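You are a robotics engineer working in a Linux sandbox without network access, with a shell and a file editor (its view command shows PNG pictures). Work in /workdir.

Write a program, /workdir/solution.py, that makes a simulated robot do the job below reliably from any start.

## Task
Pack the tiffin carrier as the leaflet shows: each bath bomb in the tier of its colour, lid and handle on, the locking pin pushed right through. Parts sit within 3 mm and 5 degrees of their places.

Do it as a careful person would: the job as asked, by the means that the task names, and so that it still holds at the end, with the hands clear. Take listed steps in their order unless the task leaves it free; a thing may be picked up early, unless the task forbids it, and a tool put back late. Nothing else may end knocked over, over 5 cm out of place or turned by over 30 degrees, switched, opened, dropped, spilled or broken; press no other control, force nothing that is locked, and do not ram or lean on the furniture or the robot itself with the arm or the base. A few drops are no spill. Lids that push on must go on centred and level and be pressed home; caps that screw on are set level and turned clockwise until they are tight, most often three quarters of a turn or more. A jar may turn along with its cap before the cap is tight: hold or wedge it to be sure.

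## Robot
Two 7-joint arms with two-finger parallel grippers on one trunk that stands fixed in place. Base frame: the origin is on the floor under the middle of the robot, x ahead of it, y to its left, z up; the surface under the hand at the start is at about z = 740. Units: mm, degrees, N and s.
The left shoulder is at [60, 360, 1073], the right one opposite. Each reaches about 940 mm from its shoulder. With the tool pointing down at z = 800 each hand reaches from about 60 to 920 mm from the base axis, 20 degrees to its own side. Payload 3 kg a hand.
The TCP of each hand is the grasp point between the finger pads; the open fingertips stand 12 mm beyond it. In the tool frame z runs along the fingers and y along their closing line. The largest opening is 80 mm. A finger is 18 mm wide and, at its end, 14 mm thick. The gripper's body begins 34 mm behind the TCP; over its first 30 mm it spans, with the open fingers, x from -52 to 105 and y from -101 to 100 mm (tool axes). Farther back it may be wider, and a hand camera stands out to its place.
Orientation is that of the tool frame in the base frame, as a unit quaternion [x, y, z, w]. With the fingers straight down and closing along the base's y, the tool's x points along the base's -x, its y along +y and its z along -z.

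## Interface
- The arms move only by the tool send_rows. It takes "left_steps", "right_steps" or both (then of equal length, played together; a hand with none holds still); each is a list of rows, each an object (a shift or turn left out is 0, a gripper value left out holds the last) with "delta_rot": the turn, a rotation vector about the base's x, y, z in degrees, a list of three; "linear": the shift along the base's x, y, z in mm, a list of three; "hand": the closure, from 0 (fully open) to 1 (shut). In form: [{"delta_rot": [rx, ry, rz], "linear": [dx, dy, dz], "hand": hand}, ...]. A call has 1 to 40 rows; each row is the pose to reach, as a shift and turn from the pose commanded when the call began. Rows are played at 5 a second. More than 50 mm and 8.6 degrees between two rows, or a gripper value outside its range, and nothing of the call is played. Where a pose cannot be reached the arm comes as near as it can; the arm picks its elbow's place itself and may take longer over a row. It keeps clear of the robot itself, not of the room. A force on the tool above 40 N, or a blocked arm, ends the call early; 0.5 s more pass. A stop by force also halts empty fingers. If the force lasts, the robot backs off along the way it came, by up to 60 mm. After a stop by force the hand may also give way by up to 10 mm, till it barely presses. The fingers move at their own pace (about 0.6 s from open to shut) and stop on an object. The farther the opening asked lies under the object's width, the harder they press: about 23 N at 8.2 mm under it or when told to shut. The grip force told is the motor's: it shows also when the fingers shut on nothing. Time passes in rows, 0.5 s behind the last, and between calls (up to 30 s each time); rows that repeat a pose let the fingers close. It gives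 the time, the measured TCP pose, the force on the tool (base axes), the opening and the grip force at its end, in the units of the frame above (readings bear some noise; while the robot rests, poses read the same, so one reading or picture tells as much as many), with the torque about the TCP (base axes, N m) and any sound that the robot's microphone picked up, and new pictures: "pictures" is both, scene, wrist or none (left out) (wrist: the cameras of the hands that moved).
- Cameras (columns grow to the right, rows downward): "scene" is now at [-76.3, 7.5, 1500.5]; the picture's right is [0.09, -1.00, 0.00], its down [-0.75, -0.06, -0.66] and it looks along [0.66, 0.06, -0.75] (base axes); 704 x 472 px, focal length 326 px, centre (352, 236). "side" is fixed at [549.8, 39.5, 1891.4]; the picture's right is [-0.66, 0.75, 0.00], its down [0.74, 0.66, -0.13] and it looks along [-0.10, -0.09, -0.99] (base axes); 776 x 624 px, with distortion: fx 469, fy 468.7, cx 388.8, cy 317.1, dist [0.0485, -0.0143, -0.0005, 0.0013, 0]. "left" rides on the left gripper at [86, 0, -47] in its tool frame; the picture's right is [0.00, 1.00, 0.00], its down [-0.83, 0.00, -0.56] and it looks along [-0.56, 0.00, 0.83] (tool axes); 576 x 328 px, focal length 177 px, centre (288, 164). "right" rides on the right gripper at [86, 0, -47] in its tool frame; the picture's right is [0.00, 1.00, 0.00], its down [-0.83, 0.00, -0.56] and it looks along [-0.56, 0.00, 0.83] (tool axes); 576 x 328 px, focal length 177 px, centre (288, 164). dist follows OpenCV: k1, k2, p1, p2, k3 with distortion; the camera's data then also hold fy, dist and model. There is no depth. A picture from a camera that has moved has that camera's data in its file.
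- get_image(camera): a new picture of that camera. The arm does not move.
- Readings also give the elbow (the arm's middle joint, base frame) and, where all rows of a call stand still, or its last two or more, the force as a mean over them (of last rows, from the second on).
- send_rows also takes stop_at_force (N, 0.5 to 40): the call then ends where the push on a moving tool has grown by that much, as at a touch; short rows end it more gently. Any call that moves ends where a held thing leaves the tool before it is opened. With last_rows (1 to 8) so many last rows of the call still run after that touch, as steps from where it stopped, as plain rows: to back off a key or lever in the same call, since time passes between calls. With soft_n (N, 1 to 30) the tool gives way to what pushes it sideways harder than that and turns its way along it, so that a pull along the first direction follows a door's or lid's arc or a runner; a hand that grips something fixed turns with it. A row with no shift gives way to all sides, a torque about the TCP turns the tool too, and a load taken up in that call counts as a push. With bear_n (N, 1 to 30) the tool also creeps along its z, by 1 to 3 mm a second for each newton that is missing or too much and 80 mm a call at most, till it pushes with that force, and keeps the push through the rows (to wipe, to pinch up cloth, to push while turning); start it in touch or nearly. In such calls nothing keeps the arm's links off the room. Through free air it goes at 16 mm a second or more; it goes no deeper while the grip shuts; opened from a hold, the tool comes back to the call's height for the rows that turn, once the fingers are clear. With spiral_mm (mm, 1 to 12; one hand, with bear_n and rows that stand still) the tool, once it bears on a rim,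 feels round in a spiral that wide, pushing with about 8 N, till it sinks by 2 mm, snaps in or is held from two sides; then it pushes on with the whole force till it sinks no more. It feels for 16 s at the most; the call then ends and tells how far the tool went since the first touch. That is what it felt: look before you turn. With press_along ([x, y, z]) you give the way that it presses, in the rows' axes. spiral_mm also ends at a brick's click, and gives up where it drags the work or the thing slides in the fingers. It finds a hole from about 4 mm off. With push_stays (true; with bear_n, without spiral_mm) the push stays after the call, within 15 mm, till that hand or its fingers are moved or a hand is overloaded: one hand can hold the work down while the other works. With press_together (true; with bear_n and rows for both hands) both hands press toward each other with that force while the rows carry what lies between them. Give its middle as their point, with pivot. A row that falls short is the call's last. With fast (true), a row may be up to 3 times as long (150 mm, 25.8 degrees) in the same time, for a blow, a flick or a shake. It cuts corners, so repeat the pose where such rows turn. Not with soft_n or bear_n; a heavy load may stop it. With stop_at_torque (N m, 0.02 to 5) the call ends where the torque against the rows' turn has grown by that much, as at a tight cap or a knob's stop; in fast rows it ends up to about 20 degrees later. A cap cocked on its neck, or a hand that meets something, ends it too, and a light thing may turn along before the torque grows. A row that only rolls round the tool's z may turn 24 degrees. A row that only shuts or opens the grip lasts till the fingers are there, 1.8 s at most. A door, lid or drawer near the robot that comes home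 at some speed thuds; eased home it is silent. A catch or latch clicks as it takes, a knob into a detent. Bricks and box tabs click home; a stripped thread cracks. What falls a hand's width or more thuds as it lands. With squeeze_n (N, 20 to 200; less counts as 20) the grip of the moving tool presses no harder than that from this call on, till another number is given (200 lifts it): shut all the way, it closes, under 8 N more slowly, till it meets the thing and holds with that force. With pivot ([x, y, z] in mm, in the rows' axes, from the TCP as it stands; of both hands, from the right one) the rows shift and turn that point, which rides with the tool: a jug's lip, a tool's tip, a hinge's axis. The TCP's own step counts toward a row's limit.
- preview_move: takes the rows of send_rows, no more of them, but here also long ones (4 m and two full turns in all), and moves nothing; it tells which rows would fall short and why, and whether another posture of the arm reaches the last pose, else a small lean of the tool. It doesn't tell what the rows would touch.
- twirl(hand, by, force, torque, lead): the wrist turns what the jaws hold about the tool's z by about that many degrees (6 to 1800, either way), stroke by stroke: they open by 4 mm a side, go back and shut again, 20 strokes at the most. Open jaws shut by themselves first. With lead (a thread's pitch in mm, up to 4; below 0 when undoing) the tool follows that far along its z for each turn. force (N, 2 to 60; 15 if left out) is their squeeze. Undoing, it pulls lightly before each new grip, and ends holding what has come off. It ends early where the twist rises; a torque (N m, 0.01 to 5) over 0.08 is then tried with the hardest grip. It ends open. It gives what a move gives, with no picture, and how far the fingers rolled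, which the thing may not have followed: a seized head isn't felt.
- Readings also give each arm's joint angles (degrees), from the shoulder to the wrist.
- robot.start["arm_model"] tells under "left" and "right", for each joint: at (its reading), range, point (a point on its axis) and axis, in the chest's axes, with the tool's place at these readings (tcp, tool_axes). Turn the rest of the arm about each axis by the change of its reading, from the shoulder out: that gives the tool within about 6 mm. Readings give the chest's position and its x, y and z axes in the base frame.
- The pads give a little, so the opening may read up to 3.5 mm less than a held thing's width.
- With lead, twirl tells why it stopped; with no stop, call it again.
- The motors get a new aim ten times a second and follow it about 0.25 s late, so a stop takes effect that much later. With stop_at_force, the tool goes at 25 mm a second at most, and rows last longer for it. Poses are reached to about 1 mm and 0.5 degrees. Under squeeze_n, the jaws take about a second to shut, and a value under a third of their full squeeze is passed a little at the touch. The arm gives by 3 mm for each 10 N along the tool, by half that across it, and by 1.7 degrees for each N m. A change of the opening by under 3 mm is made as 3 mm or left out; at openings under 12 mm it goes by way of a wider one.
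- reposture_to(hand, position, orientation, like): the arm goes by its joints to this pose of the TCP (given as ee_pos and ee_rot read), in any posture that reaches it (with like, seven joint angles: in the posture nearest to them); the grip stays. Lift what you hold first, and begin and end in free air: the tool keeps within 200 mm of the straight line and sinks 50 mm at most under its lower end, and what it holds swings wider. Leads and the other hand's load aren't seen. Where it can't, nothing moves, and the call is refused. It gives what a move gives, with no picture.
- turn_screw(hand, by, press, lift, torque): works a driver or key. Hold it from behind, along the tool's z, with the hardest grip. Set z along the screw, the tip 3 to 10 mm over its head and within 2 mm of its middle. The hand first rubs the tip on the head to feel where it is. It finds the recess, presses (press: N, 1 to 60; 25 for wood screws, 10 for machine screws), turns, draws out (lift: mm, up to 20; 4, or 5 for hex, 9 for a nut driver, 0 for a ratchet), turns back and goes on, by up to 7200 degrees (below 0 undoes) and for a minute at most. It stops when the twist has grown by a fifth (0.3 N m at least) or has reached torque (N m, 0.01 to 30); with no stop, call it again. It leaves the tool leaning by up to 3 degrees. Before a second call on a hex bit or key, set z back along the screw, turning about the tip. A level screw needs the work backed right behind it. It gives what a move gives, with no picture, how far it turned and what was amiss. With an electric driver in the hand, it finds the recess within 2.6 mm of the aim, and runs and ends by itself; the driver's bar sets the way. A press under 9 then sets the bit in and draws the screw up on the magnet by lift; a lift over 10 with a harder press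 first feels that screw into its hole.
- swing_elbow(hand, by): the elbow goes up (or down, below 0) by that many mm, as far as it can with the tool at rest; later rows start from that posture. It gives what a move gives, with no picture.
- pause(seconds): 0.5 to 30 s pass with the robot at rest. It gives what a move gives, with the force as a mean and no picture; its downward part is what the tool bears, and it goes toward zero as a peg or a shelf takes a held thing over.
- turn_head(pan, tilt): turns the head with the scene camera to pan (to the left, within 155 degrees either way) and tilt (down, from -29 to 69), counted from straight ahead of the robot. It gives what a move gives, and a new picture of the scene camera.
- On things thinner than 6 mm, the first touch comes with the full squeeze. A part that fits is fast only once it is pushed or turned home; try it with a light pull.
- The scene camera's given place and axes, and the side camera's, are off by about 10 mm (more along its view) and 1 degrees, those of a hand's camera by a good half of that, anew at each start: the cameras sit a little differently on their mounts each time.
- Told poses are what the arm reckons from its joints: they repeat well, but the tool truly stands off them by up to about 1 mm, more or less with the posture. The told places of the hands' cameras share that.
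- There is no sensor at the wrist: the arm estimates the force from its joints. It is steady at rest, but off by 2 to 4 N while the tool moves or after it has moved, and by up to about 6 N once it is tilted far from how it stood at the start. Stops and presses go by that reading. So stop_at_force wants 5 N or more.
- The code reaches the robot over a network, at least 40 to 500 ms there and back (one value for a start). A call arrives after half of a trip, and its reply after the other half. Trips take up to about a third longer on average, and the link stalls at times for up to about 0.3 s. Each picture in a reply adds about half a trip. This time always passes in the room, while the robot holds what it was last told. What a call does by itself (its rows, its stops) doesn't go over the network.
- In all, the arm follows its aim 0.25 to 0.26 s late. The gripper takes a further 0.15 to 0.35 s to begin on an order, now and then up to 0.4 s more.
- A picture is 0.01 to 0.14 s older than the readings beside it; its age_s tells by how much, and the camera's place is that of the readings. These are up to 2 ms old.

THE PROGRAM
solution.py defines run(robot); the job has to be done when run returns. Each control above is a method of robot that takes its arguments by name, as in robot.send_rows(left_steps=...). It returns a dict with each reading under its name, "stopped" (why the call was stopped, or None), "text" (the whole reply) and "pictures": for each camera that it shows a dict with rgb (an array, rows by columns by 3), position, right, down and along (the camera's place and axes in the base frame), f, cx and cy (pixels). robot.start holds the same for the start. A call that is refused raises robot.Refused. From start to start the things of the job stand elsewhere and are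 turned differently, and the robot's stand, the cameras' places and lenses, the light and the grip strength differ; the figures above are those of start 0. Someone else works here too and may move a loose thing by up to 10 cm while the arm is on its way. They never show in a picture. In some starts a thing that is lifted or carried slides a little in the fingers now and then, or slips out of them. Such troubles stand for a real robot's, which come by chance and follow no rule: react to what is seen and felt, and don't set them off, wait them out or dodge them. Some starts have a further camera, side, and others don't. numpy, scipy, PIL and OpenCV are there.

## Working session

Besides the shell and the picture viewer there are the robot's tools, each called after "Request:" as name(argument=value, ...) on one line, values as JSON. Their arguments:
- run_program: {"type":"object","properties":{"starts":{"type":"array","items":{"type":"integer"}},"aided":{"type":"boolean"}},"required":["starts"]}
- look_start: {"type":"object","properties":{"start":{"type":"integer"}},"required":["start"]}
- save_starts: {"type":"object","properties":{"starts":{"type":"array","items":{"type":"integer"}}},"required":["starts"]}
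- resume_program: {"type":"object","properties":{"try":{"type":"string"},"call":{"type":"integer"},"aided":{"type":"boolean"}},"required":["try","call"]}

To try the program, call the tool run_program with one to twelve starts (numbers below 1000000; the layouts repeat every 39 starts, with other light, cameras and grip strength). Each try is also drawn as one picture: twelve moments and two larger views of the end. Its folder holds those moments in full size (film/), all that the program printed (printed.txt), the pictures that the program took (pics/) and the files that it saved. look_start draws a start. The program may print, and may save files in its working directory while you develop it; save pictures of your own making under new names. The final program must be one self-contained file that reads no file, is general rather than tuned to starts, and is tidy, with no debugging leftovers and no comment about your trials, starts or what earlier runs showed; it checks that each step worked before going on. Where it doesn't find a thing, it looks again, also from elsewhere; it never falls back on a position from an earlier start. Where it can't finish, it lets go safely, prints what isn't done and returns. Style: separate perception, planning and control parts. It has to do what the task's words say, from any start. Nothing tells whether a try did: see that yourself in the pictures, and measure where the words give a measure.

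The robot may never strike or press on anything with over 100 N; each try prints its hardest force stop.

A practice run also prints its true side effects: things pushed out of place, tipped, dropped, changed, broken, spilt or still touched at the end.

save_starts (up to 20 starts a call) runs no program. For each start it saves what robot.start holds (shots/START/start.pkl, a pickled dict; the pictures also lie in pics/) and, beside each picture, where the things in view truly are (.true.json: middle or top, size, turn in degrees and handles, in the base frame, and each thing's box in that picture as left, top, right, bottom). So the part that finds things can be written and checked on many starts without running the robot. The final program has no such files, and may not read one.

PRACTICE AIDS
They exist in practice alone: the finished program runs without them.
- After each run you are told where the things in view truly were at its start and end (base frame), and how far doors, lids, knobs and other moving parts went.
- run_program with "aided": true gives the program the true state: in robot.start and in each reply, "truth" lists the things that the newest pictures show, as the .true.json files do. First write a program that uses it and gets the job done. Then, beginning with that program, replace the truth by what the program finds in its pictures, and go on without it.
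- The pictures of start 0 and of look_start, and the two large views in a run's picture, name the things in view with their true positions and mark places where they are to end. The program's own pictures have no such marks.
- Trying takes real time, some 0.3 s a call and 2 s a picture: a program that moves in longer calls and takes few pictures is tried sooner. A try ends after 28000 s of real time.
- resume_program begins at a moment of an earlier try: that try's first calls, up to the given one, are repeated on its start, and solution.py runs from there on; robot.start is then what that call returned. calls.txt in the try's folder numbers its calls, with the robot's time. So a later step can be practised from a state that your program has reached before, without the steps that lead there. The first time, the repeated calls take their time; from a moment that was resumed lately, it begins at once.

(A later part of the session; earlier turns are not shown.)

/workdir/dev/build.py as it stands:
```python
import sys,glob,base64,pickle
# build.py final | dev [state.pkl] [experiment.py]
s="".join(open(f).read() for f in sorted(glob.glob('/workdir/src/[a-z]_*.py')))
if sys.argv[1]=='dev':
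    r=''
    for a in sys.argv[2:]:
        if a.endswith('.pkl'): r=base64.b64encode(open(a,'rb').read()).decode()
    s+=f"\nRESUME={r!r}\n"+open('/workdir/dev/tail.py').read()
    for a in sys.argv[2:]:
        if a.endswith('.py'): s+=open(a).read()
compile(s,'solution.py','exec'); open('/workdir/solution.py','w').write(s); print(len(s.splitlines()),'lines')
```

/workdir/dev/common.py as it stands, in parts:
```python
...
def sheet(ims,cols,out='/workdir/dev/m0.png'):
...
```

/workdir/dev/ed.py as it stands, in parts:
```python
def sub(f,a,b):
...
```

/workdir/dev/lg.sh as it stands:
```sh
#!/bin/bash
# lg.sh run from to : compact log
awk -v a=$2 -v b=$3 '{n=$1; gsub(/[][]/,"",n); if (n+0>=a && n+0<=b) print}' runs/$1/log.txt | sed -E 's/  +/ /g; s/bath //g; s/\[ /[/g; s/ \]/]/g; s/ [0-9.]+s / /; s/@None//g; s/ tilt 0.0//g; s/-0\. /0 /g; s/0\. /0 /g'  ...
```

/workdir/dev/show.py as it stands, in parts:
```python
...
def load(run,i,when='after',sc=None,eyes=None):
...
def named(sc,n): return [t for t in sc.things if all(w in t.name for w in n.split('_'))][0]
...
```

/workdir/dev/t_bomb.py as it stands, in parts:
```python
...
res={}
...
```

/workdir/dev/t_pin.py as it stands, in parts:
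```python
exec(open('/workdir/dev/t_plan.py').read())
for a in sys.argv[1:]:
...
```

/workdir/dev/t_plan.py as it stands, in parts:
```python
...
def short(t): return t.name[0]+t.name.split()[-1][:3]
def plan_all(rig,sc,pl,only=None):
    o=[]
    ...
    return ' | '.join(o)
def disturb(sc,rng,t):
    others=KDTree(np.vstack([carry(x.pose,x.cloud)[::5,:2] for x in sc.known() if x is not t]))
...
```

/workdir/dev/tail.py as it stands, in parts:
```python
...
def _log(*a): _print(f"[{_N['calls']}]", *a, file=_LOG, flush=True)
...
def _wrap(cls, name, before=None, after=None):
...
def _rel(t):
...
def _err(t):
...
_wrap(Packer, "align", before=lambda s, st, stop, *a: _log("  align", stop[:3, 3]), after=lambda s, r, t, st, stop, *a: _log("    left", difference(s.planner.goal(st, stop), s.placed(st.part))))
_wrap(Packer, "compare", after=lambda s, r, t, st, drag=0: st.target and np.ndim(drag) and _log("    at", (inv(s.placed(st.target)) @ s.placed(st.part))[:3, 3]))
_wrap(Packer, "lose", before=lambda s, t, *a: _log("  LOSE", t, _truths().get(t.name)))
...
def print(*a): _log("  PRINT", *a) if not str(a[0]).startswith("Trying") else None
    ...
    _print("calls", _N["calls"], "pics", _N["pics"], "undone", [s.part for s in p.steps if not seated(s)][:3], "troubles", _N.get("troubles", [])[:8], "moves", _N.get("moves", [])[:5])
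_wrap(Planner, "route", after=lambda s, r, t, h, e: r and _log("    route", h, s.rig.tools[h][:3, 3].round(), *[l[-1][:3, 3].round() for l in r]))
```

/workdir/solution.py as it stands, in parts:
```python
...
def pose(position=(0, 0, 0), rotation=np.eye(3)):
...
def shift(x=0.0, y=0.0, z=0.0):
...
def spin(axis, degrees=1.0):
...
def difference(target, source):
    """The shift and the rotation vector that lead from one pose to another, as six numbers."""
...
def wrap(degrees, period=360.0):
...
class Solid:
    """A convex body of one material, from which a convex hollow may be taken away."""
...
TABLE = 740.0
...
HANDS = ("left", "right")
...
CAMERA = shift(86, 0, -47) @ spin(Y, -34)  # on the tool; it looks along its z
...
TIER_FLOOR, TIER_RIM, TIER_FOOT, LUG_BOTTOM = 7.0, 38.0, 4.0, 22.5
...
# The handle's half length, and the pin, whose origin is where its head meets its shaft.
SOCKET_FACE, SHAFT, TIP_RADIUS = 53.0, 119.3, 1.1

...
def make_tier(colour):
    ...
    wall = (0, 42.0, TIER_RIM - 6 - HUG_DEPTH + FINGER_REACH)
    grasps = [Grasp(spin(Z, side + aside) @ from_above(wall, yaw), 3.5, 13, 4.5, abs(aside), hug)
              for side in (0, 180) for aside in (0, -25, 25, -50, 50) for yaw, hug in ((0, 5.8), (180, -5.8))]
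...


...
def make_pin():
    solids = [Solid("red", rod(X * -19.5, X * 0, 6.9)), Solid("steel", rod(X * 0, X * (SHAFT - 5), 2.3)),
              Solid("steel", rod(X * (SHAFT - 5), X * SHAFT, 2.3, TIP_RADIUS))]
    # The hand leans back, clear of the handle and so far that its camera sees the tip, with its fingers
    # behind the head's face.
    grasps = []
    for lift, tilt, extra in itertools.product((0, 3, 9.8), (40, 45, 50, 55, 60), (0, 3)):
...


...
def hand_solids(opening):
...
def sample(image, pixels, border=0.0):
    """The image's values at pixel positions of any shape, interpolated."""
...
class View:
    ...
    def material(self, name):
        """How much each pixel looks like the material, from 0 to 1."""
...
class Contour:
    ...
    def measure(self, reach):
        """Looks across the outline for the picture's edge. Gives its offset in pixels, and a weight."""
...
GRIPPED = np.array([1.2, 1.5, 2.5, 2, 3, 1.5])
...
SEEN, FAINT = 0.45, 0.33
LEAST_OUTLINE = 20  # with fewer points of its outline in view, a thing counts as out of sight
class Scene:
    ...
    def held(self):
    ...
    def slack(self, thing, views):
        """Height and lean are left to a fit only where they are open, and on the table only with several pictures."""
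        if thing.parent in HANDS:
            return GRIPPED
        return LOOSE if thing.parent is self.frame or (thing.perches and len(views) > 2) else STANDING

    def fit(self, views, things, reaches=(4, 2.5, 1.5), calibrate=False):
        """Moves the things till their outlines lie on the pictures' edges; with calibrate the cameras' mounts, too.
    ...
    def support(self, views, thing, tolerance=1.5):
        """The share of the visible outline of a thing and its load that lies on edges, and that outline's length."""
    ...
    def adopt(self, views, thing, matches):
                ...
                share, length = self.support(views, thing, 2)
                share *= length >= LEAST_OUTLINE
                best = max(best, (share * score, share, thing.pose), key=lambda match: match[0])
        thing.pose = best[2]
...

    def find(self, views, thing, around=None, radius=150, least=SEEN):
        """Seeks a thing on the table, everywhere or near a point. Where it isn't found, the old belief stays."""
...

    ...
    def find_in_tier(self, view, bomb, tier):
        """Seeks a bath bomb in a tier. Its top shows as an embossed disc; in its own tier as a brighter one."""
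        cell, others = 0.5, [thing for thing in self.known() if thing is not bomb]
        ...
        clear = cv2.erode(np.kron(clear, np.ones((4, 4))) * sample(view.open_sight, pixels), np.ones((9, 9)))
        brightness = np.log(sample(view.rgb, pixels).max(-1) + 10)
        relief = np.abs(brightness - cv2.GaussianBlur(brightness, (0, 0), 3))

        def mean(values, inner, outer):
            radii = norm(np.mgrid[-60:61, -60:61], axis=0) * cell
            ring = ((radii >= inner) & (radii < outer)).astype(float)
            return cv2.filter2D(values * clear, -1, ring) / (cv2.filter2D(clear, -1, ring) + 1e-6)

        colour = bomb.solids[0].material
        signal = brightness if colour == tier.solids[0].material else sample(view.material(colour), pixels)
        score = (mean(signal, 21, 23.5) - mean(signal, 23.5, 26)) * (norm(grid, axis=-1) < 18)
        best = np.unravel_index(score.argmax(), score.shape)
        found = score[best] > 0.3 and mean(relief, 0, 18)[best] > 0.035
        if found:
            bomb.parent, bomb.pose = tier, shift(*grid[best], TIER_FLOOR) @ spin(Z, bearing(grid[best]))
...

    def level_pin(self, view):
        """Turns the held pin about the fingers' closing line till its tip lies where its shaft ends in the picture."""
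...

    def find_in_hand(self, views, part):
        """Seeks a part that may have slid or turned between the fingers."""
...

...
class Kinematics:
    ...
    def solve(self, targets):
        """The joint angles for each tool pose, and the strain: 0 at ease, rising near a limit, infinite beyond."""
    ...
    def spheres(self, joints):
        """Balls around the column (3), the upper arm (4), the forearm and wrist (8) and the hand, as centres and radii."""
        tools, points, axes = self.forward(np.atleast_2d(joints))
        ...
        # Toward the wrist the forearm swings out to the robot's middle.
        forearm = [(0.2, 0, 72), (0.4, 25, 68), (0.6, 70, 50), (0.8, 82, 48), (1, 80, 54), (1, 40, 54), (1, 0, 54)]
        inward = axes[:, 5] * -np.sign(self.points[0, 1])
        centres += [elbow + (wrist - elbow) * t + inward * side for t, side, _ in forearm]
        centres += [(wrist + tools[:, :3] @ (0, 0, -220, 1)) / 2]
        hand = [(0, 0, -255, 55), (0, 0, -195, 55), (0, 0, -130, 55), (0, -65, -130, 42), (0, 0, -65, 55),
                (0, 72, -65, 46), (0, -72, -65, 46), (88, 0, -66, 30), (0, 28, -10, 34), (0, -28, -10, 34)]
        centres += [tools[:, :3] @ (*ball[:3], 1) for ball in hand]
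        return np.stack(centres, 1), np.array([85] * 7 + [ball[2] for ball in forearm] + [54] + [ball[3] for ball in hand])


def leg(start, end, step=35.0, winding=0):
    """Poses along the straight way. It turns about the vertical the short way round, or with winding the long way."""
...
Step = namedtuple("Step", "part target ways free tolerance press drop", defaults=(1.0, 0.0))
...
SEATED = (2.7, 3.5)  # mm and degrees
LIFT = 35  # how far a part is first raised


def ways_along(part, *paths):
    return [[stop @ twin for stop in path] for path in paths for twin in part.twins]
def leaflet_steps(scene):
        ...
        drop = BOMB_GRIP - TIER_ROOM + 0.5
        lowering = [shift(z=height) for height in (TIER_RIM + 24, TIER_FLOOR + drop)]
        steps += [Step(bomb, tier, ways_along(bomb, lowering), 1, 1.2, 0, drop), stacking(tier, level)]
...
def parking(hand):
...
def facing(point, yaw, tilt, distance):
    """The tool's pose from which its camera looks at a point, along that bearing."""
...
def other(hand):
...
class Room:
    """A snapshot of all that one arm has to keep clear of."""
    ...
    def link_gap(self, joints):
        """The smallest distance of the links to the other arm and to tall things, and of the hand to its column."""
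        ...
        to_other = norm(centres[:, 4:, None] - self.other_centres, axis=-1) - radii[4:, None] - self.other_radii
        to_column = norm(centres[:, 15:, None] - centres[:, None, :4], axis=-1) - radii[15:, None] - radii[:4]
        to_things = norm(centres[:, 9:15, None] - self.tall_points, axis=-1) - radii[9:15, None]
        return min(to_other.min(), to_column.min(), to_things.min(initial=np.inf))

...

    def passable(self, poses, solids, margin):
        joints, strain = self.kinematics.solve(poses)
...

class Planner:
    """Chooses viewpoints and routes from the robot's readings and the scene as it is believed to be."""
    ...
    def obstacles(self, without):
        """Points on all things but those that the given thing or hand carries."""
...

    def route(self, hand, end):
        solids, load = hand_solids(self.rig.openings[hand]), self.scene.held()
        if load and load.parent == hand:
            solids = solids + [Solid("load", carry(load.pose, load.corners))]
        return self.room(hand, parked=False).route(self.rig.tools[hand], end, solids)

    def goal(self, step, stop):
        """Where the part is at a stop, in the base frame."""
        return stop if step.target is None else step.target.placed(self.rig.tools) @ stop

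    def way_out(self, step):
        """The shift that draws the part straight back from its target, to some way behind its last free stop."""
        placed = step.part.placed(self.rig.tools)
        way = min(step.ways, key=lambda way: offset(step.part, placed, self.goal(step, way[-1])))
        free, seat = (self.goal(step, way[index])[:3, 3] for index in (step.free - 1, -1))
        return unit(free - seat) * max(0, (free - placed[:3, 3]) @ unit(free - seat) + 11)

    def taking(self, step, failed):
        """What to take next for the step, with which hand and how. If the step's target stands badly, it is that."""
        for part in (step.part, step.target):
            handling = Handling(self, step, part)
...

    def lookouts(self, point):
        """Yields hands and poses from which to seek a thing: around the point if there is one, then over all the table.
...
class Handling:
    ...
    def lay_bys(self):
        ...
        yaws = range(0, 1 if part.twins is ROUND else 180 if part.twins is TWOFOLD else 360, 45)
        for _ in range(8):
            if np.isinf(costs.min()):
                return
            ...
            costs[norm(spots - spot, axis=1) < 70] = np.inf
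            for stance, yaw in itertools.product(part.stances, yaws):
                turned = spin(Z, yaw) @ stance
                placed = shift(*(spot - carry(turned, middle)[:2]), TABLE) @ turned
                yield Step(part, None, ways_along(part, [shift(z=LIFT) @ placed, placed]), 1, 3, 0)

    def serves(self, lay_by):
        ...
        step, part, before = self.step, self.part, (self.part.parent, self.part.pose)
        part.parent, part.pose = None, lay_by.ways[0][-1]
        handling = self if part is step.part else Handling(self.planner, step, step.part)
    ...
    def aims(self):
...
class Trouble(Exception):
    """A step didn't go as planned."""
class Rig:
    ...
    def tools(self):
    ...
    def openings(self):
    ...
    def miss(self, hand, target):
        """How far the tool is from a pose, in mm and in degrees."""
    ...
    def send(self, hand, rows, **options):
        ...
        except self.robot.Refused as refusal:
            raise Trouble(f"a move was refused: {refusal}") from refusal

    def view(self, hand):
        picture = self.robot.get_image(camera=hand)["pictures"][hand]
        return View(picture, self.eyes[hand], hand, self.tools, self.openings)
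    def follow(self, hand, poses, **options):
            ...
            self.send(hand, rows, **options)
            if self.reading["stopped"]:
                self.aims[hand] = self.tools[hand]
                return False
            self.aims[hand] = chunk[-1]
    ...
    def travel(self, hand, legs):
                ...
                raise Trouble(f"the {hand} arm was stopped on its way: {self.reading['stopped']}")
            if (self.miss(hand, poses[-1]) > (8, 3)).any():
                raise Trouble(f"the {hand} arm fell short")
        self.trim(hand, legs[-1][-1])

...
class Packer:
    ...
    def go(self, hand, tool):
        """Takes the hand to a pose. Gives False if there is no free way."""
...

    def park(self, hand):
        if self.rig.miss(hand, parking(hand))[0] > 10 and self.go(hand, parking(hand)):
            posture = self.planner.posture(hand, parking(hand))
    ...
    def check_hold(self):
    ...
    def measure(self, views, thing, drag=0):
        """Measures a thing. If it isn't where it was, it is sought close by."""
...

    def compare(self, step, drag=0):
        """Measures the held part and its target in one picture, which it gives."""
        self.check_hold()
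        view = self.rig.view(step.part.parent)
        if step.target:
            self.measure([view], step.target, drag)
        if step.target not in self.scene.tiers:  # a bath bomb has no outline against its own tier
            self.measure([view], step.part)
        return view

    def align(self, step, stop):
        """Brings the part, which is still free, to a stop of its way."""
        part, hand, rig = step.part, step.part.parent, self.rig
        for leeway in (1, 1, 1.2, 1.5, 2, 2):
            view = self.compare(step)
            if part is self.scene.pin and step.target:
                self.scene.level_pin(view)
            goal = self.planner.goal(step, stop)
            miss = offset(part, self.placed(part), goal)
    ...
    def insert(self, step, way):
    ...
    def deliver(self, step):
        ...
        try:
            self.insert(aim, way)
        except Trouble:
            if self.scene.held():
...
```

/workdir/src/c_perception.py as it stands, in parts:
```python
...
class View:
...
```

```bash
cd /workdir; cat dev/t_null.py; cat dev/t_bomb.py; python - <<'E'
import sys; sys.argv=['x']
exec(open('/workdir/dev/show.py').read())
ims=[]
for run,i,n in [('028_start37',60,'pink_tier'),('028_start37',61,'pink_tier'),('028_start37',64,'pink_tier'),('028_start37',68,'pink_tier'),('028_start37',64,'blue_tier'),('028_start11',30,'green_tier'),('028_start11',33,'green_tier'),('028_start11',38,'green_tier'),('028_start11',43,'pink_tier'),('028_start11',44,'green_tier')]:
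    v,sc,_=load(run,i); t=named(sc,n); px=v.project(carry(v.place(t),t.corners)); a=np.maximum(px.min(0)-4,0).astype(int); b=(px.max(0)+4).astype(int)
    im=Image.fromarray(np.clip(v.rgb*1.2,0,255).astype(np.uint8)).crop((*a,*b)).rotate(180); im=im.resize((280,int(280*im.height/im.width)),Image.BICUBIC); ImageDraw.Draw(im).text((2,2),f'{run[9:]}:{i}',fill=(255,255,0)); ims.append(im)
sheet(ims,5)
E
```

```text
exec(open('/workdir/dev/show.py').read().split("if __name__")[0])
rng=np.random.default_rng(0); res={}
for run in sys.argv[1:]:
    L=open(f'runs/{run}/log.txt').read()
    items=re.findall(r'pic \[(\d+)\] ([a-z ]+)@None',L)
    for i,n in items[::2]:
        v,sc,_=load(run,int(i)); t=named(sc,n.replace(' ','_')) if n!='handle' else sc.handle
        p0=t.pose; good=sc.support([v],t); o=[]
        for k in range(2):
            a=rng.uniform(0,6.28); d=rng.uniform(20,100); t.pose=shift(d*np.cos(a),d*np.sin(a))@p0@spin(Z,rng.uniform(-15,15))
            sc.fit([v],[t],(6,4,2.5,1.5)); s=sc.support([v],t)
            if norm(t.pose[:3,3]-p0[:3,3])>8: o.append((round(s[0],2),s[1],round(d)))
        res.setdefault(n.split()[-1],[]).append((good,o))
for n,r in res.items():
    g=sorted((round(x[0][0],2),x[0][1]) for x in r); b=sorted((y for x in r for y in x[1]),reverse=True)
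    print(n,len(g),'good',[(float(a),b_) for a,b_ in g[:6]],'\n   bad',[(float(a),c,d) for a,c,d in b[:8]],'short',sum(y[1]<20 for y in b),len(b))
exec(open('/workdir/dev/show.py').read().split("if __name__")[0])
src=open('/workdir/src/c_scene.py').read().replace("        return found\n\n    def level","        return round(float(score[best]),2), round(float(mean(relief, 0, 18)[best]),3), grid[best]\n\n    def level"); exec(src)
res={}
for run in sys.argv[1:]:
    RR=pickle.load(open(f'runs/{run}/views.pkl','rb'))
    for R_ in RR[20:95]:
        v,sc,_=load(run,R_['index'],'after')
        for t,b in zip(sc.tiers,sc.bombs):
            if t.parent is not None or b.holder is not None: continue
            c=carry(t.pose,Z*29); px=v.project(c); d=norm(c-v.camera[:3,3]); ob=angle_between(v.camera[:3,3]-c,Z)
            if not(60<px[0]<516 and 100<px[1]<290) or d>340 or ob>42: continue
            tb=R_['truth'].get(b.name); inside=tb is not None and norm(np.array(tb['centre'][:2])-c[:2])<20
            if tb is None and b.parent is t: continue
            r=sc.find_in_tier(v,b,t); e=norm(carry(t.pose,np.r_[r[2],0])[:2]-tb['centre'][:2]) if inside else 0
            res.setdefault((inside,int(d//60)*60),[]).append((r[0],r[1],round(float(e),1),t.name[0],run[-2:],R_['index']))
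for k in sorted(res):
    r=res[k]; print(k,len(r),'score',sorted(r,reverse=not k[0])[:3],'relief',sorted(r,key=lambda x:x[1],reverse=not k[0])[:2],'err',max(x[2] for x in r))
```

View /workdir/dev/m0.png

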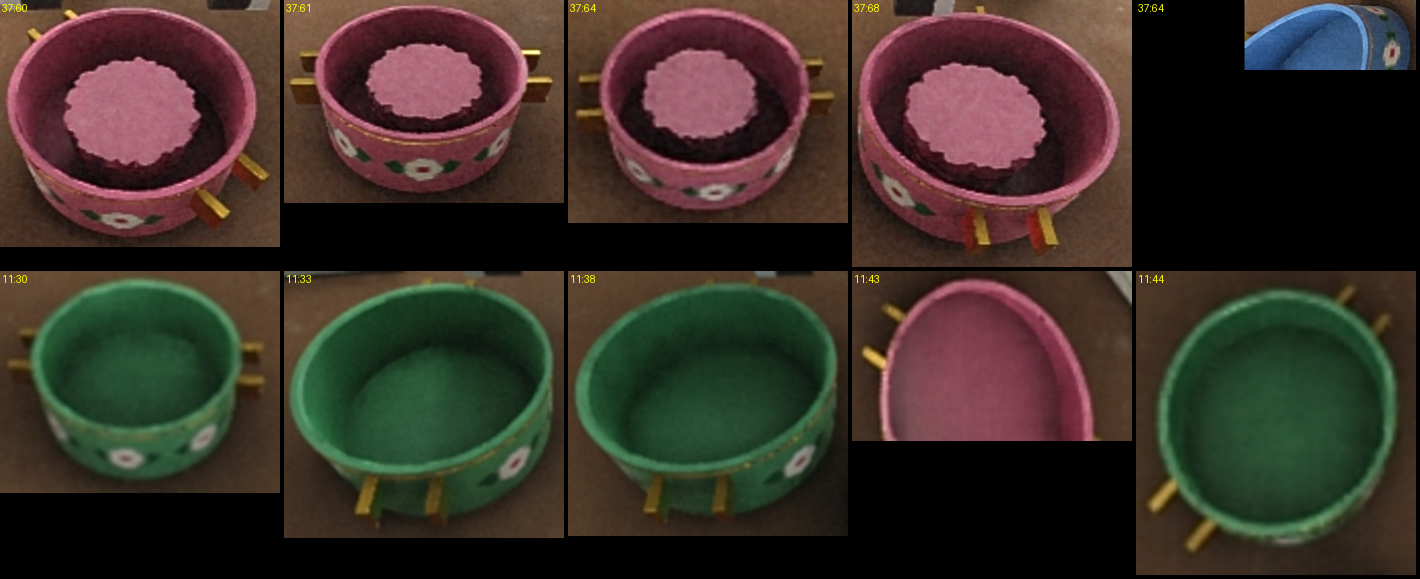

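```bash
cd /workdir; python - <<'E'
s=open('dev/t_bomb.py').read()
s=s.replace("""r=res[k]; print(k,len(r),'score',sorted(r,reverse=not k[0])[:3],'relief',sorted(r,key=lambda x:x[1],reverse=not k[0])[:2],'err',max(x[2] for x in r))""","""r=res[k]; print(k,len(r),'score',*sorted(r,reverse=not k[0])[:5],'err',max(x[2] for x in r))""")
open('dev/t_bomb.py','w').write(s)
E
(python dev/t_bomb.py 028_start37 028_start11 028_start7 028_start16 > /tmp/a.txt &  python dev/t_bomb.py 028_start30 027_start7 027_start2 027_start4 > /tmp/b.txt; wait); cat /tmp/a.txt /tmp/b.txt
```

```text
(np.False_, 120) 1 score (0.11, 0.008, 0.0, 'p', '16', 34) err 0.0
(np.False_, 180) 1 score (0.09, 0.008, 0.0, 'g', '11', 32) err 0.0
(np.False_, 240) 1 score (0.04, 0.006, 0.0, 'y', '11', 54) err 0.0
(np.False_, 300) 3 score (0.07, 0.005, 0.0, 'p', 't7', 46) (0.07, 0.005, 0.0, 'p', 't7', 45) (0.06, 0.006, 0.0, 'g', '11', 43) err 0.0
(np.True_, 120) 15 score (0.5, 0.009, 2.0, 'p', '37', 60) (0.5, 0.011, 1.5, 'p', '37', 73) (0.61, 0.134, 0.1, 'y', '16', 40) (0.63, 0.129, 0.4, 'p', '16', 55) (0.66, 0.108, 0.4, 'p', 't7', 56) err 2.0
(np.True_, 180) 3 score (0.39, 0.007, 1.4, 'p', '37', 65) (0.43, 0.008, 2.4, 'p', '37', 64) (0.47, 0.007, 2.5, 'p', '37', 66) err 2.5
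(np.False_, 120) 4 score (0.18, 0.017, 0.0, 'b', 't4', 77) (0.17, 0.016, 0.0, 'b', 't4', 82) (0.1, 0.005, 0.0, 'p', 't7', 37) (0.08, 0.009, 0.0, 'p', 't7', 66) err 0.0
(np.False_, 240) 2 score (0.14, 0.041, 0.0, 'p', 't7', 65) (0.08, 0.007, 0.0, 'p', 't7', 64) err 0.0
(np.False_, 300) 4 score (0.06, 0.006, 0.0, 'p', 't7', 48) (0.06, 0.005, 0.0, 'p', 't7', 49) (0.06, 0.005, 0.0, 'p', 't2', 49) (0.05, 0.005, 0.0, 'p', 't2', 50) err 0.0
(np.True_, 120) 29 score (0.42, 0.07, 1.1, 'p', 't4', 66) (0.46, 0.074, 0.1, 'y', '30', 40) (0.5, 0.073, 0.5, 'y', '30', 41) (0.51, 0.075, 0.3, 'p', '30', 55) (0.55, 0.083, 0.6, 'g', '30', 26) err 2.4
```

```bash
cd /workdir; cat dev/ed.py; cat > /tmp/e1.py <<'E'
exec(open('dev/ed.py').read())
import re
def cut(name, a, b, new=''):
    f=glob.glob(f'src/{name}*.py')[0]; s=open(f).read(); i=s.index(a); j=s.index(b,i) if b else len(s); open(f,'w').write(s[:i]+new+s[j:])
import glob
# wrist model
sub('d_kin','''(1, 80, 54), (1, 40, 54), (1, 0, 54)]''','''(1, 80, 54), (1, 25, 58), (1, -25, 56)]''')
sub('d_kin','''        centres += [(wrist + tools[:, :3] @ (0, 0, -220, 1)) / 2]
''','''        centres += [(wrist + tools[:, :3] @ (0, 0, -220, 1)) / 2 + inward * side for side in (20, -20)]
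''')
sub('d_kin','''+ [54] + [ball''','''+ [58] * 2 + [ball''')
sub('d_kin','forearm and wrist (8)','forearm and wrist (9)')
sub('e_plan','''centres[:, 15:, None] - centres[:, None, :4], axis=-1) - radii[15:, None] - radii[:4]
        to_things = norm(centres[:, 9:15, None] - self.tall_points, axis=-1) - radii[9:15, None]
''','''centres[:, 16:, None] - centres[:, None, :4], axis=-1) - radii[16:, None] - radii[:4]
        to_things = norm(centres[:, 9:16, None] - self.tall_points, axis=-1) - radii[9:16, None] - ELBOW_PLAY
''')
sub('e_plan','''LIFT = 35  # how far a part is first raised
''','''LIFT = 35  # how far a part is first raised
RISES = (0, 20, 45, 90, 150, 220, 300)  # by which a route may run higher than its ends
ELBOW_PLAY = 15  # the arm picks its elbow's place itself, so its wrist may stand that far from where it is planned
''')
# legs and routes
cut('d_kin','def leg(',None,'''def leg(start, end, step=35.0, winding=0, via=()):
    """Poses along the straight way, or by way of some points. With winding it turns the long way round the vertical."""
    *_, z, w = Rotation.from_matrix(end[:3, :3] @ start[:3, :3].T).as_quat()
    yaw = wrap(np.degrees(2 * np.arctan2(z, w)))
    yaw -= 360 * winding * np.sign(yaw)
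    lean, corners = difference(spin(Z, -yaw) @ end, start)[3:], np.array([start[:3, 3], *via, end[:3, 3]])
    marks = np.cumsum(np.r_[0, norm(np.diff(corners, axis=0), axis=1)])
    count = int(max(marks[-1] / step, (abs(yaw) + norm(lean)) / 8)) + 1
    t = np.arange(1, count + 1) / count
    turns = Rotation.from_rotvec(np.outer(t, Z * yaw), degrees=True) * Rotation.from_rotvec(np.outer(t, lean), degrees=True)
    positions = np.column_stack([np.interp(t * marks[-1], marks, axis) for axis in corners.T])
    return [pose(position, turn @ start[:3, :3]) for position, turn in zip(positions, turns.as_matrix())]


''')
cut('e_plan','    def passable(','class Planner','''    def reachable(self, poses):
        joints, strain = self.kinematics.solve(poses)
        return np.isfinite(strain).all() and np.abs(np.diff(joints, axis=0)).max(initial=0) < 40 and self.link_gap(joints) > 0

    def route(self, start, end, solids, courses):
        """Legs that lead straight up, across and straight down, at the least cost in effort and closeness to things.

        A course is an effort, the two rises and the points on the way across. Gives None if all are barred."""
        lowest = min(0.0, self.gap(solids, [start]) - 1, self.gap(solids, [end]) - 1)

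        @lru_cache(None)
        def vertical(at_end, rise):
            foot = end if at_end else start
            poses = leg(foot, shift(z=rise) @ foot)
            return not rise or (self.gap(solids, poses, 1, lowest) >= lowest and self.reachable(poses))

        best, cost = None, np.inf
        for (effort, up, down, via), winding in itertools.product(sorted(courses), (0, 1)):
            effort += 50 * winding
            if effort < cost and vertical(False, up) and vertical(True, down):
                top_start, top_end = shift(z=up) @ start, shift(z=down) @ end
                across = leg(top_start, top_end, 25 if via else 35, winding, via)
                least = max(5, 30 - 3.6 * (cost - effort) ** 0.25)
                gap = self.gap(solids, [top_end, top_start] + across, 30, least)
                if gap > least and self.reachable([top_start] + across):
                    best = [leg(start, top_start)] * bool(up) + [across] + [leg(top_end, end)] * bool(down)
                    cost = effort + ((30 - gap) / 3.6) ** 4
        return best


''')
cut('e_plan','    def route(self, hand, end):','    def goal(','''    def route(self, hand, end):
        """The legs that take the hand to a pose. A load is carried low, and so rather round the frame than over it."""
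        start, solids, load = self.rig.tools[hand], hand_solids(self.rig.openings[hand]), self.scene.held()
        courses, floor = [(up, down, ()) for up, down in itertools.product(RISES, repeat=2)], np.inf
        if load and load.parent == hand:
            solids = solids + [Solid("load", carry(load.pose, load.corners))]
            floor = TABLE + start[2, 3] - carry(start @ load.pose, load.corners)[:, 2].min()
            ring = [(self.scene.frame.pose @ spin(Z, yaw) @ shift(radius))[:2, 3]
                    for yaw in range(0, 360, 30) for radius in (170, 260)]
            courses += [(up, down, ((*spot, start[2, 3] + up),))
                        for up, down, spot in itertools.product(RISES[:3], RISES[:3], ring)]

        def effort(up, down, via):
            corners = np.array([start[:3, 3], start[:3, 3] + Z * up, *via, end[:3, 3] + Z * down, end[:3, 3]])
            falls = (np.maximum(corners[:, 2] - floor, 0) / 100) ** 2
            return norm(np.diff(corners, axis=0), axis=1) @ (0.3 + (falls[1:] + falls[:-1]) / 2) + up / 10 + down / 10

        return self.room(hand, parked=False).route(start, end, solids, [(effort(*course), *course) for course in courses])

''')
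sub('e_plan','''    def lookouts(self, point):''','''    def watch_post(self, step, way):
        """A pose from which the other hand sees the held part across the plane of the pads; None if there is none."""
        part, hand = step.part, step.part.parent
        first, last = (self.goal(step, stop) for stop in (way[0], way[-1]))
        centres, radii = self.kinematics[hand].spheres(self.rig.joints(hand))
        swept = np.vstack([centres + share * (last - first)[:3, 3] for share in (0, 0.5, 1)])
        room, options = Room(self.kinematics[other(hand)], self.obstacles(part), (swept, radii)), []
        for yaw, tilt, distance in itertools.product(range(0, 360, 20), (0, 15, 30), (170, 220, 280)):
            tool = facing(carry(first, X * 90), yaw, tilt, distance)
            across = abs((tool @ CAMERA)[:3, 2] @ self.rig.tools[hand][:3, 1])
            if across > 0.35:
                options.append((distance / across / 40, [tool], [round(self.rig.openings[other(hand)])]))
        index = room.best(options)[0]
        return None if index is None else options[index][1][0]

    def lookouts(self, point):''')
sub('e_plan','(TIER_RIM + 24,','(TIER_RIM + 20,')
sub('e_plan','''            for stance, yaw in itertools.product(part.stances, yaws):
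                turned = spin(Z, yaw) @ stance
                placed = shift(*(spot - carry(turned, middle)[:2]), TABLE) @ turned
                yield Step(part, None, ways_along(part, [shift(z=LIFT) @ placed, placed]), 1, 3, 0)''','''            for drop, stance, yaw in itertools.product(drops, part.stances, yaws):
                turned = spin(Z, yaw) @ stance
                placed = shift(*(spot - carry(turned, middle)[:2]), TABLE + drop) @ turned
                yield Step(part, None, ways_along(part, [shift(z=LIFT) @ placed, placed]), 1, 3, 0, drop)''')
sub('e_plan','''        for _ in range(8):
            if np.isinf''','''        drops = (0, 10) if part is self.planner.scene.pin else (0,)  # the fingers may reach below the pin
        for _ in range(8):
            if np.isinf''')
sub('e_plan','None, lay_by.ways[0][-1]','None, shift(z=-lay_by.drop) @ lay_by.ways[0][-1]')
# scene
cut('c_scene','    def level_pin(','    def find_in_hand(')
cut('c_scene','        brightness = np.log(sample(view.rgb, pixels).max(-1) + 10)','        def mean(','\n')
sub('c_scene','''        signal = brightness if colour == tier.solids[0].material else sample(view.material(colour), pixels)
        score = (mean(signal, 21, 23.5) - mean(signal, 23.5, 26)) * (norm(grid, axis=-1) < 18)
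        best = np.unravel_index(score.argmax(), score.shape)
        found = score[best] > 0.3 and mean(relief, 0, 18)[best] > 0.035
''','''        brightness = np.log(sample(view.rgb, pixels).max(-1) + 10)
        signal = brightness if colour == tier.solids[0].material else sample(view.material(colour), pixels)
        score = np.maximum(*(mean(signal, edge - 2.5, edge) - mean(signal, edge, edge + 2.5) for edge in (23.5, 25)))
        best = np.unravel_index((score * (norm(grid, axis=-1) < 18)).argmax(), score.shape)
        found = score[best] > 0.28
''')
sub('c_scene','Its top shows as an embossed disc; in its own tier as a brighter one.','Either face shows as a disc of its colour, and in its own tier as a brighter one.')
sub('c_scene','''        if thing.parent in HANDS:
            return GRIPPED
''','''        if thing is self.pin and all(view.hand == thing.parent for view in views):
            return GRIPPED * (1, 1, 0.4, 1, 0.1, 1)  # its own hand's camera sees it edge on
        if thing.parent in HANDS:
            return GRIPPED
''')
sub('c_scene','share *= length >= LEAST_OUTLINE\n','share *= length >= LEAST_OUTLINE and not self.mistaken(views, thing)\n')
sub('c_scene','''    def find(self, views, thing,''','''    def mistaken(self, views, thing):
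        """Whether a thing that was fitted to the table stands where the pictures show a tier."""
        return thing.parent is None and any(
            tier is not thing and tier.known and tier.parent is None and self.support(views, tier, 3)[0] >= SEEN
            for tier in self.tiers if tier.known and norm((tier.pose - thing.pose)[:2, 3]) < 50 + 10 * (thing in self.bombs))

    def find(self, views, thing,''')
sub('b_mod','3.5, 13, 4.5, abs(aside), hug)','3.5, 13, 9, abs(aside), hug)')
sub('b_mod','''    # The hand leans back, clear of the handle and so far that its camera sees the tip, with its fingers
    # behind the head's face.
''','''    # The hand leans back, clear of the handle, with its fingers behind the head's face.
''')
sub('b_mod','SOCKET_FACE, SHAFT, TIP_RADIUS = 53.0, 119.3, 1.1','SOCKET_FACE, SHAFT = 53.0, 119.3')
sub('b_mod','2.3, TIP_RADIUS)','2.3, 0.8)')
# control
sub('f_con','''            raise Trouble(f"a move was refused: {refusal}") from refusal
''','''            raise Trouble(f"a move was refused: {refusal}") from refusal
        if self.reading["stopped"]:
            self.aims[hand] = self.tools[hand]
''')
sub('f_con','''            if self.reading["stopped"]:
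                self.aims[hand] = self.tools[hand]
                return False''','''            if self.reading["stopped"]:
                return False''')
sub('f_con','''> (8, 3)).any():
''','''> (8, 3)).any():
                self.aims[hand] = self.tools[hand]
''')
# job
sub('g_job','''    def park(self, hand):
        if self.rig.miss(hand, parking(hand))[0] > 10 and self.go''','''    def parked(self, hand):
        return self.rig.miss(hand, parking(hand))[0] < 10

    def park(self, hand):
        if not self.parked(hand) and self.go''')
cut('g_job','    def compare(','    def align(','''    def compare(self, step, drag=0):
        """Measures the held part and its target in the hand's picture, and in the other hand's if that is watching."""
        self.check_hold()
        part, hand = step.part, step.part.parent
        views = [self.rig.view(camera) for camera in (other(hand), hand) if not self.parked(camera)]
        if step.target:
            self.measure(views, step.target, drag)
        if step.target not in self.scene.tiers:  # a bath bomb has no outline against its own tier
            self.measure(views, part)
        if step.target and len(views) > 1:
            self.scene.fit(views, [step.target, part], (2.5, 1.5))
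            part.gripped = part.pose

''')
sub('g_job','''            view = self.compare(step)
            if part is self.scene.pin and step.target:
                self.scene.level_pin(view)
''','''            self.compare(step)
''')
sub('g_job','''        try:
            self.insert(aim, way)''','''        if part is self.scene.pin and aim.target and (post := self.planner.watch_post(aim, way)) is not None:
            self.go(other(hand), post)
        try:
            self.insert(aim, way)''')
t=open('dev/tail.py').read()
t=re.sub(r'_wrap\(Scene, "level_pin".*\n','',t)
t=t.replace('''_wrap(Packer, "compare", after=lambda s, r, t, st, drag=0: st.target and np.ndim(drag) and _log("    at", (inv(s.placed(st.target)) @ s.placed(st.part))[:3, 3]))''','''_wrap(Packer, "compare", after=lambda s, r, t, st, drag=0: st.target and (np.ndim(drag) or st.part is s.scene.pin) and _log("    at", (inv(s.placed(st.target)) @ s.placed(st.part))[:3, 3], *([_rel(st.part), _err(st.part), _err(st.target)] if st.part is s.scene.pin else [])))''')
t=t.replace('''*[l[-1][:3, 3].round() for l in r]))''','''*[l[-1][:3, 3].round() for l in r], [len(l) for l in r], f"{t:.0f}s"))''')
open('dev/tail.py','w').write(t)
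E
python /tmp/e1.py && python dev/build.py dev && python -m pyflakes solution.py | head
```

```text
def sub(f,a,b):
    f='/workdir/'+f if '/' in f else __import__('glob').glob(f'/workdir/src/{f}*.py')[0]
    s=open(f).read(); assert s.count(a)==1,(f,a,s.count(a)); open(f,'w').write(s.replace(a,b))
1845 lines
python3.13: No module named pyflakes
```

```bash
cd /workdir; cat >> dev/ed.py <<'E'
def cut(name, a, b, new=''):
    f=__import__('glob').glob(f'/workdir/src/{name}*.py')[0]; s=open(f).read(); i=s.index(a); j=s.index(b,i) if b else len(s); open(f,'w').write(s[:i]+new+s[j:])
E
python - <<'E'
exec(open('dev/ed.py').read())
cut('c_scene','    def mistaken(','    def find(self','''    def on_tier(self, views, bomb):
        """Whether a bath bomb was fitted to the table where the pictures show a tier, which looks much the same."""
        return bomb.parent is None and any(
            norm((tier.pose - bomb.pose)[:2, 3]) < 60 and self.support(views, tier, 3)[0] >= SEEN
            for tier in self.tiers if tier.known and tier.parent is None)

''')
sub('c_scene','not self.mistaken(views, thing)','not (thing in self.bombs and self.on_tier(views, thing))')
s=open('dev/t_plan.py').read()
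i=s.index('def plan_all'); j=s.index('def disturb')
s=s[:i]+'''def put(rig,pl,h,t,op=None):
    rig.reading=dict(rig.reading); rig.reading[h+'_ee_pos']=t[:3,3]; rig.reading[h+'_ee_rot']=Rotation.from_matrix(t[:3,:3]).as_quat(); rig.reading[h+'_joint angles']=pl.posture(h,t)
    if op is not None: rig.reading[h+'_grip_width']=op
def plan_all(rig,sc,pl,only=None):
    o=[]
    for st in leaflet_steps(sc):
        t0=time.time(); tag=''
        if only is None or only(st):
          for k in range(3):
            for h in HANDS: put(rig,pl,h,parking(h),60)
            c=pl.taking(st,[])
            if not c: tag+=' **NONE**'; break
            part,h,g=c; t=part.placed(rig.tools)@g.tool; put(rig,pl,h,parking(h),g.opening)
            if not pl.route(h,backed_off(t)): tag+=' **NOROUTE0**'
            put(rig,pl,h,shift(z=LIFT)@t,g.width)
            part.parent,part.pose=h,inv(g.tool); d=pl.putting(st,g)
            if not d: tag+=' **NOPUT**'; break
            end=pl.goal(d[0],d[1][0])@g.tool; legs=pl.route(h,end)
            if not legs: tag+=' **NOROUTE**'
            else:
                P=[p for l in legs for p in l]; hs=np.array([carry(p@part.pose,part.corners)[:,2].min()-TABLE for p in P]); gap=pl.room(h).gap(hand_solids(g.width)+[Solid('',carry(part.pose,part.corners))],max(legs,key=len))
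                if hs.max()>max(90,hs[-1]+25) or gap<12: tag+=f' h{hs.max():.0f}/g{gap:.0f}'
            put(rig,pl,h,end)
            if part is sc.pin and d[0] is st:
                w=pl.watch_post(*d)
                if w is None: tag+=' **NOWATCH**'
                else:
                    tag+=f' w{abs((w@CAMERA)[:3,2]@end[:3,1]):.1f}/{norm((w@CAMERA)[:3,3]-carry(part.placed(rig.tools),X*90)):.0f}'
                    if not pl.route(other(h),w): tag+='**NOWROUTE**'
            part.parent,part.pose=d[0].target,shift(z=-d[0].drop)@d[1][-1]
            if d[0] is st: tag+=f' {h[0]}{g.cost:.0f}'*int('via' in tag or g.cost>3.5); break
            tag+=f' via({short(part)},{h[0]}{g.cost:.0f})'
        dt=time.time()-t0
        if tag or dt>20: o.append(short(st.part)+tag+(f" {dt:.0f}s" if dt>20 else ''))
        st.part.parent,st.part.pose=st.target,shift(z=-st.drop)@st.ways[0][-1]
    return ' | '.join(o)
'''+s[j:]
open('dev/t_plan.py','w').write(s)
E
(timeout 560 python dev/t_plan.py 24 0 2 4 6 8 10 12 > /tmp/a.txt 2>&1 & timeout 560 python dev/t_plan.py 37 1 3 5 7 11 16 30 > /tmp/b.txt 2>&1; wait); cat /tmp/a.txt /tmp/b.txt
```

```text
24 gbom via(gbom,r0) l0 | gtie via(gtie,l0) r0 | hhan r4 | lpin w0.7/220
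0 btie h195/g11 | lpin w0.9/280
2 ytie h240/g25 | pbom via(ptie,r0) r0 32s | ptie h240/g23 | bbom h80/g6 | lpin w1.0/280
4 ybom h208/g20 | ytie h240/g19 | bbom via(btie,l0) r0 | lpin w0.9/280
6 gtie h240/g21 | ytie h240/g19 | llid r5 | hhan h248/g11 r4 24s | lpin w1.0/280
8 gtie via(gtie,l0) r0 | lpin h214/g10 w0.6/280 24s
10 gtie h240/g15 | ptie h240/g27 | lpin h214/g13 w0.8/220
37 gtie via(gtie,l0) h240/g25 r0 | lpin via(lpin,r6) w1.0/280 l2
1 gtie h240/g22 | ytie h240/g17 | ptie h240/g21 | btie h240/g17 | llid h240/g21 | lpin w1.0/280
3 gbom h78/g6 | ytie h240/g21 | bbom via(bbom,r0) l0 | hhan r4 | lpin w0.8/280
5 gtie via(gtie,l0) r0 | ytie h240/g17 | ptie h240/g23 | btie h240/g19 | llid h240/g26 | lpin h319/g30 w0.7/220 27s
7 gbom h58/g10 | gtie h240/g17 | ptie h240/g22 | llid h240/g18 | hhan h248/g24 | lpin h214/g13 w0.8/220
```

```bash
cd /workdir; python - <<'E'
exec(open('dev/ed.py').read())
sub('e_plan','30 - 3.6 * (cost - effort) ** 0.25','30 - 5.8 * (cost - effort) ** (1 / 6)')
sub('e_plan','((30 - gap) / 3.6) ** 4','((30 - gap) / 5.8) ** 6')
E
cat > dev/x1.py <<'E'
def experiment(p):
    Packer.work(p); p.finish()
    r=p.rig; h='right'; t0=r.tools[h]
    rows=[{"linear":[30.0*k,0,0]} for k in range(1,21)]
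    r.send(h,rows); _log("SHORT",r.reading["stopped"],r.reading["text"][:400].replace("\n"," | "),difference(r.tools[h],t0))
    rows=[{"linear":[-30.0*k,0,0]} for k in range(1,11)]
    r.send(h,rows); _log("BACK",r.reading["stopped"],difference(r.tools[h],t0)); r.aims=r.tools
E
ls runs/028_start16/state31*; python dev/build.py dev runs/028_start16/state312.pkl dev/x1.py
```

```text
runs/028_start16/state312.pkl
1852 lines
```

Request:
resume_program(try="028_start16", call=312, aided=true)

```text
start 16: the program ran to its end; ended at 752 s after 54 calls; force stops 0; side effects: none; picture: runs/029_start16/film.png
truly, at the start (base frame, mm): tiffin frame middle [548.0, 11.0, 834.0], turned -170.0 degrees; green tier middle [570.0, 367.0, 759.0], turned -103.0 degrees; green bath bomb middle [357.0, -76.0, 751.0], turned -111.0 degrees; yellow tier middle [400.0, 112.0, 759.0], turned -121.0 degrees; yellow bath bomb middle [462.0, -256.0, 751.0], turned -55.0 degrees; pink tier middle [583.0, 146.0, 759.0], turned -118.0 degrees; pink bath bomb middle [335.0, -195.0, 751.0], turned -95.0 degrees; blue tier middle [411.0, 277.0, 759.0], turned -162.0 degrees; blue bath bomb middle [456.0, -103.0, 751.0], turned -63.0 degrees; tiffin lid middle [621.0, -323.0, 755.0], turned -4.0 degrees; tiffin handle middle [651.0, -112.0, 753.0], turned -80.0 degrees; locking pin middle [563.0, -145.0, 763.0], turned -97.0 degrees; leaflet middle [788.0, 104.0, 873.0], turned -90.0 degrees; handle rest middle [586.0, -144.0, 752.0], turned -97.0 degrees
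truly, at the end (base frame, mm): tiffin frame middle [548.0, 12.0, 834.0], turned -169.0 degrees; green tier middle [549.0, 13.0, 765.0], turned -169.0 degrees; green bath bomb middle [549.0, 12.0, 764.0], turned 174.0 degrees; yellow tier middle [548.0, 13.0, 799.0], turned -169.0 degrees; yellow bath bomb middle [550.0, 8.0, 798.0], turned -116.0 degrees; pink tier middle [549.0, 13.0, 833.0], turned -169.0 degrees; pink bath bomb middle [550.0, 7.0, 832.0], turned -100.0 degrees; blue tier middle [548.0, 13.0, 867.0], turned -169.0 degrees; blue bath bomb middle [550.0, 6.0, 866.0], turned -72.0 degrees; tiffin lid middle [547.0, 13.0, 895.0], turned -6.0 degrees; tiffin handle middle [549.0, 13.0, 942.0], turned -169.0 degrees; locking pin middle [545.0, 11.0, 916.0], turned -169.0 degrees
calls 366 pics 18 undone [] troubles [] moves []
```

```bash
cd /workdir; dev/lg.sh 029_start16 324 400 'route' 250
```

```text
[324] slide True miss [0.4 0.3 0.3 0.1 -0.4 -0.2] F [0.4 0.3 -1.9]
[325] grip right 0 -> 13.9 26.7
[327] pic [3] locking pin@right slip [0.2 -0.1 0.1 -0.2 0 0.1] sup 0.91/122 ERR [-0.1 0.2 0.1] -0.1 T1
[327] cpu 5s
[327] ADVANCE locking pin right []
[332] go right [346. -29. 916.] [0.6 0.3] [-5 23 75 142 -79 84 -86] dq 77.0
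[334] go left [544. -42. 1015.] [0.7 0.4] [40 38 -5 70 11 101 -165] dq 7.0
[334] align [-190.3 0 176.2]
[336] pic [4, 5] frame [550.1 11.7 740.] yaw 11.2 sup 0.55/579 ERR [2.1 -0.3 -0.1] 0.2
[336] pic [4, 5] locking pin@right slip [-0.1 0 0.7 -0.5 -0.1 0.3] sup 0.67/167 ERR [1.9 -0.7 -0.2] -0.3 T44
[336] at [-192.1 -0.1 175.7] locking pin@right slip [-0.1 0 0.6 -0.5 0.1 0.3] ERR [1.8 -0.5 0.1] -0.2 T44 ERR [2.2 -0.2 -0.1] 0.3
[337] slide True miss [0.1 0.4 0.3 -0.1 -0.1 0.1] F [-1.3 0.4 -1.1]
[339] pic [6, 7] frame [550.2 11.9 740.] yaw 11.4 sup 0.57/580 ERR [2.2 -0.1 -0.1] 0.4
[339] pic [6, 7] locking pin@right slip [0.3 -0.1 0.2 -0.4 -0.2 0.3] sup 0.65/167 ERR [1.4 -0.8 -0.2] 0.1 T44
[339] at [-190.5 0.5 176.] locking pin@right slip [0.1 0 0.4 -0.3 0.1 0.2] ERR [1.4 -0.8 -0.1] 0.4 T44 ERR [2.1 0 -0.1] 0.6
[339] left [0.3 -0.5 0.2 -0.1 -0.2 0.2]
[340] slide True miss [0.1 0.7 0.4 -0.1 -0.1 0.1] F [-0.7 1.3 0.]
[342] pic [8, 9] frame [549.9 12.2 740.] yaw 11.5 sup 0.58/604 ERR [1.9 0.2 -0.1] 0.5
[342] pic [8, 9] locking pin@right slip [0.3 -0.1 0.4 -0.5 0 0.3] sup 0.68/157 ERR [1.1 -0.1 -0.2] 0.2 T44
[342] at [-175.2 -0.1 175.9] locking pin@right slip [0.2 -0.2 0.5 -0.5 0 0.3] ERR [1.1 -0.2 -0.2] 0.1 T44 ERR [1.8 0.2 -0.1] 0.5
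[343] slide True miss [0.1 0 -0.2 0 -0.1 -0.] F [-3.2 1.8 0.1]
[345] pic [10, 11] frame [549.6 12.1 740.] yaw 11.3 sup 0.62/645 ERR [1.6 0.1 -0.1] 0.3
[345] pic [10, 11] locking pin@right slip [0.3 0.4 0.3 -0.3 0 0.2] sup 0.66/152 ERR [1.7 -1. 0.7] 0.4 T44
[345] at [-158. -0.4 176.7] locking pin@right slip [-0.1 0.4 0.5 -0.4 0.3 0.2] ERR [1.6 -1.2 0.7] 0.6 T44 ERR [1.6 0.1 -0.1] 0.3
[346] slide True miss [0 0.4 0.2 -0.1 -0.1 0.1] F [-1.7 1. -0.5]
[348] pic [12, 13] frame [549.7 12. 740.] yaw 11.0 sup 0.62/714 ERR [1.7 0 -0.1] -0.0
[348] pic [12, 13] locking pin@right slip [0.6 0.6 0 0 -0.2 -0.1] sup 0.69/137 ERR [2.2 -1. 0.4] 0.5 T44
[348] at [-127. -1. 176.7] locking pin@right slip [0.3 0.7 0.2 0 -0.1 -0.1] ERR [2.2 -1.3 0.1] 0.6 T44 ERR [1.7 0 -0.1] 0.0
[349] slide True miss [0.1 0.8 0.2 0 -0.2 -0.3] F [-1.4 0 -1.6]
[351] pic [14, 15] frame [549.6 12.3 740.] yaw 11.0 sup 0.63/817 ERR [1.6 0.3 -0.1] -0.0
[351] pic [14, 15] locking pin@right slip [0.6 0.9 0 0.5 -0.4 -0.4] sup 0.69/107 ERR [1.4 -0.9 -0.3] 0.1 T44
[351] at [-91.8 -1.2 176.9] locking pin@right slip [0.6 0.9 0.1 0.5 -0.4 -0.4] ERR [1.4 -0.8 -0.3] 0.1 T44 ERR [1.6 0.3 -0.1] -0.0
[352] slide True miss [0.7 0.6 0 0 -0.1 -0.2] F [-4.1 -1.2 -0.7]
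[354] pic [16, 17] frame [550.5 12.7 740.] yaw 11.3 sup 0.59/930 ERR [1.5 0.7 -0.1] 0.3
[354] pic [16, 17] locking pin@right slip [0.9 -0.2 -0.1 -0.6 -0.3 0.3] sup 0.72/83 ERR [1.3 -0.7 0.5] 0.2 T44
[354] at [-53. 0.3 176.8] locking pin@right slip [0.9 -0.2 0 -0.6 -0.2 0.3] ERR [1.4 -0.6 0.6] 0.3 T44 ERR [1.5 0.6 -0.1] 0.3
[355] grip right 23.9 -> 23.9 0.1
[357] pic [18] frame [550.1 12.3 740.] yaw 11.4 sup 0.79/471 ERR [2.1 0.3 -0.1] 0.4
[357] track [18] locking pin@frame [-53.7 -0.6 175.9] yaw 0.1 tilt 45.0 sup 0.77/42 ERR [1.5 0.1 0.6] 0.6 T30
[357] cpu True ERR [2.1 0.7 0.2] 0.4 T30
[359] go left [400 430 1330.] [0.3 0.3] [-3 -33 -6 112 -3 101 -8] dq 9.0
[363] go right [400 -430 1330.] [0.5 0.1] [-129 46 146 110 -25 109 18] dq 147.0
[364] reposture right [-11.1 -32.9 -0.3 111.9 -0.4 101. -11.7]
[365] SHORT None clock: 747.5 | left_ee_pos: [399.8, 430.1, 1330.3] | left_ee_rot: [-0.001, 1.0, 0.0, -0.002] | left_contact_force: [-0.4, -1.1, 0.1] | left_torque: [0.28, -0.27, -0.15] | left_grip_width: 7.1 | left_grasp_force: 0.1 | left_joint angl
[366] BACK None [-4.7 0.6 -0.9 0 0 0.]
```

```bash
cd /workdir; grep SHORT runs/029_start16/log.txt | cut -c380-700; tail -3 runs/029_start16/calls.txt; python dev/show.py 029_start16 8 9 sc=2 cols=1 box=88,50,488,328
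```

```text
right_ee_rot: [-0.002, 1.0, -0.003, 0.002] | right_contact_f [294.7   1.   -0.7  -0.1  -0.2   0. ]
364 744.5 s reposture_to
365 747.5 s send_rows
366 751.5 s send_rows
```

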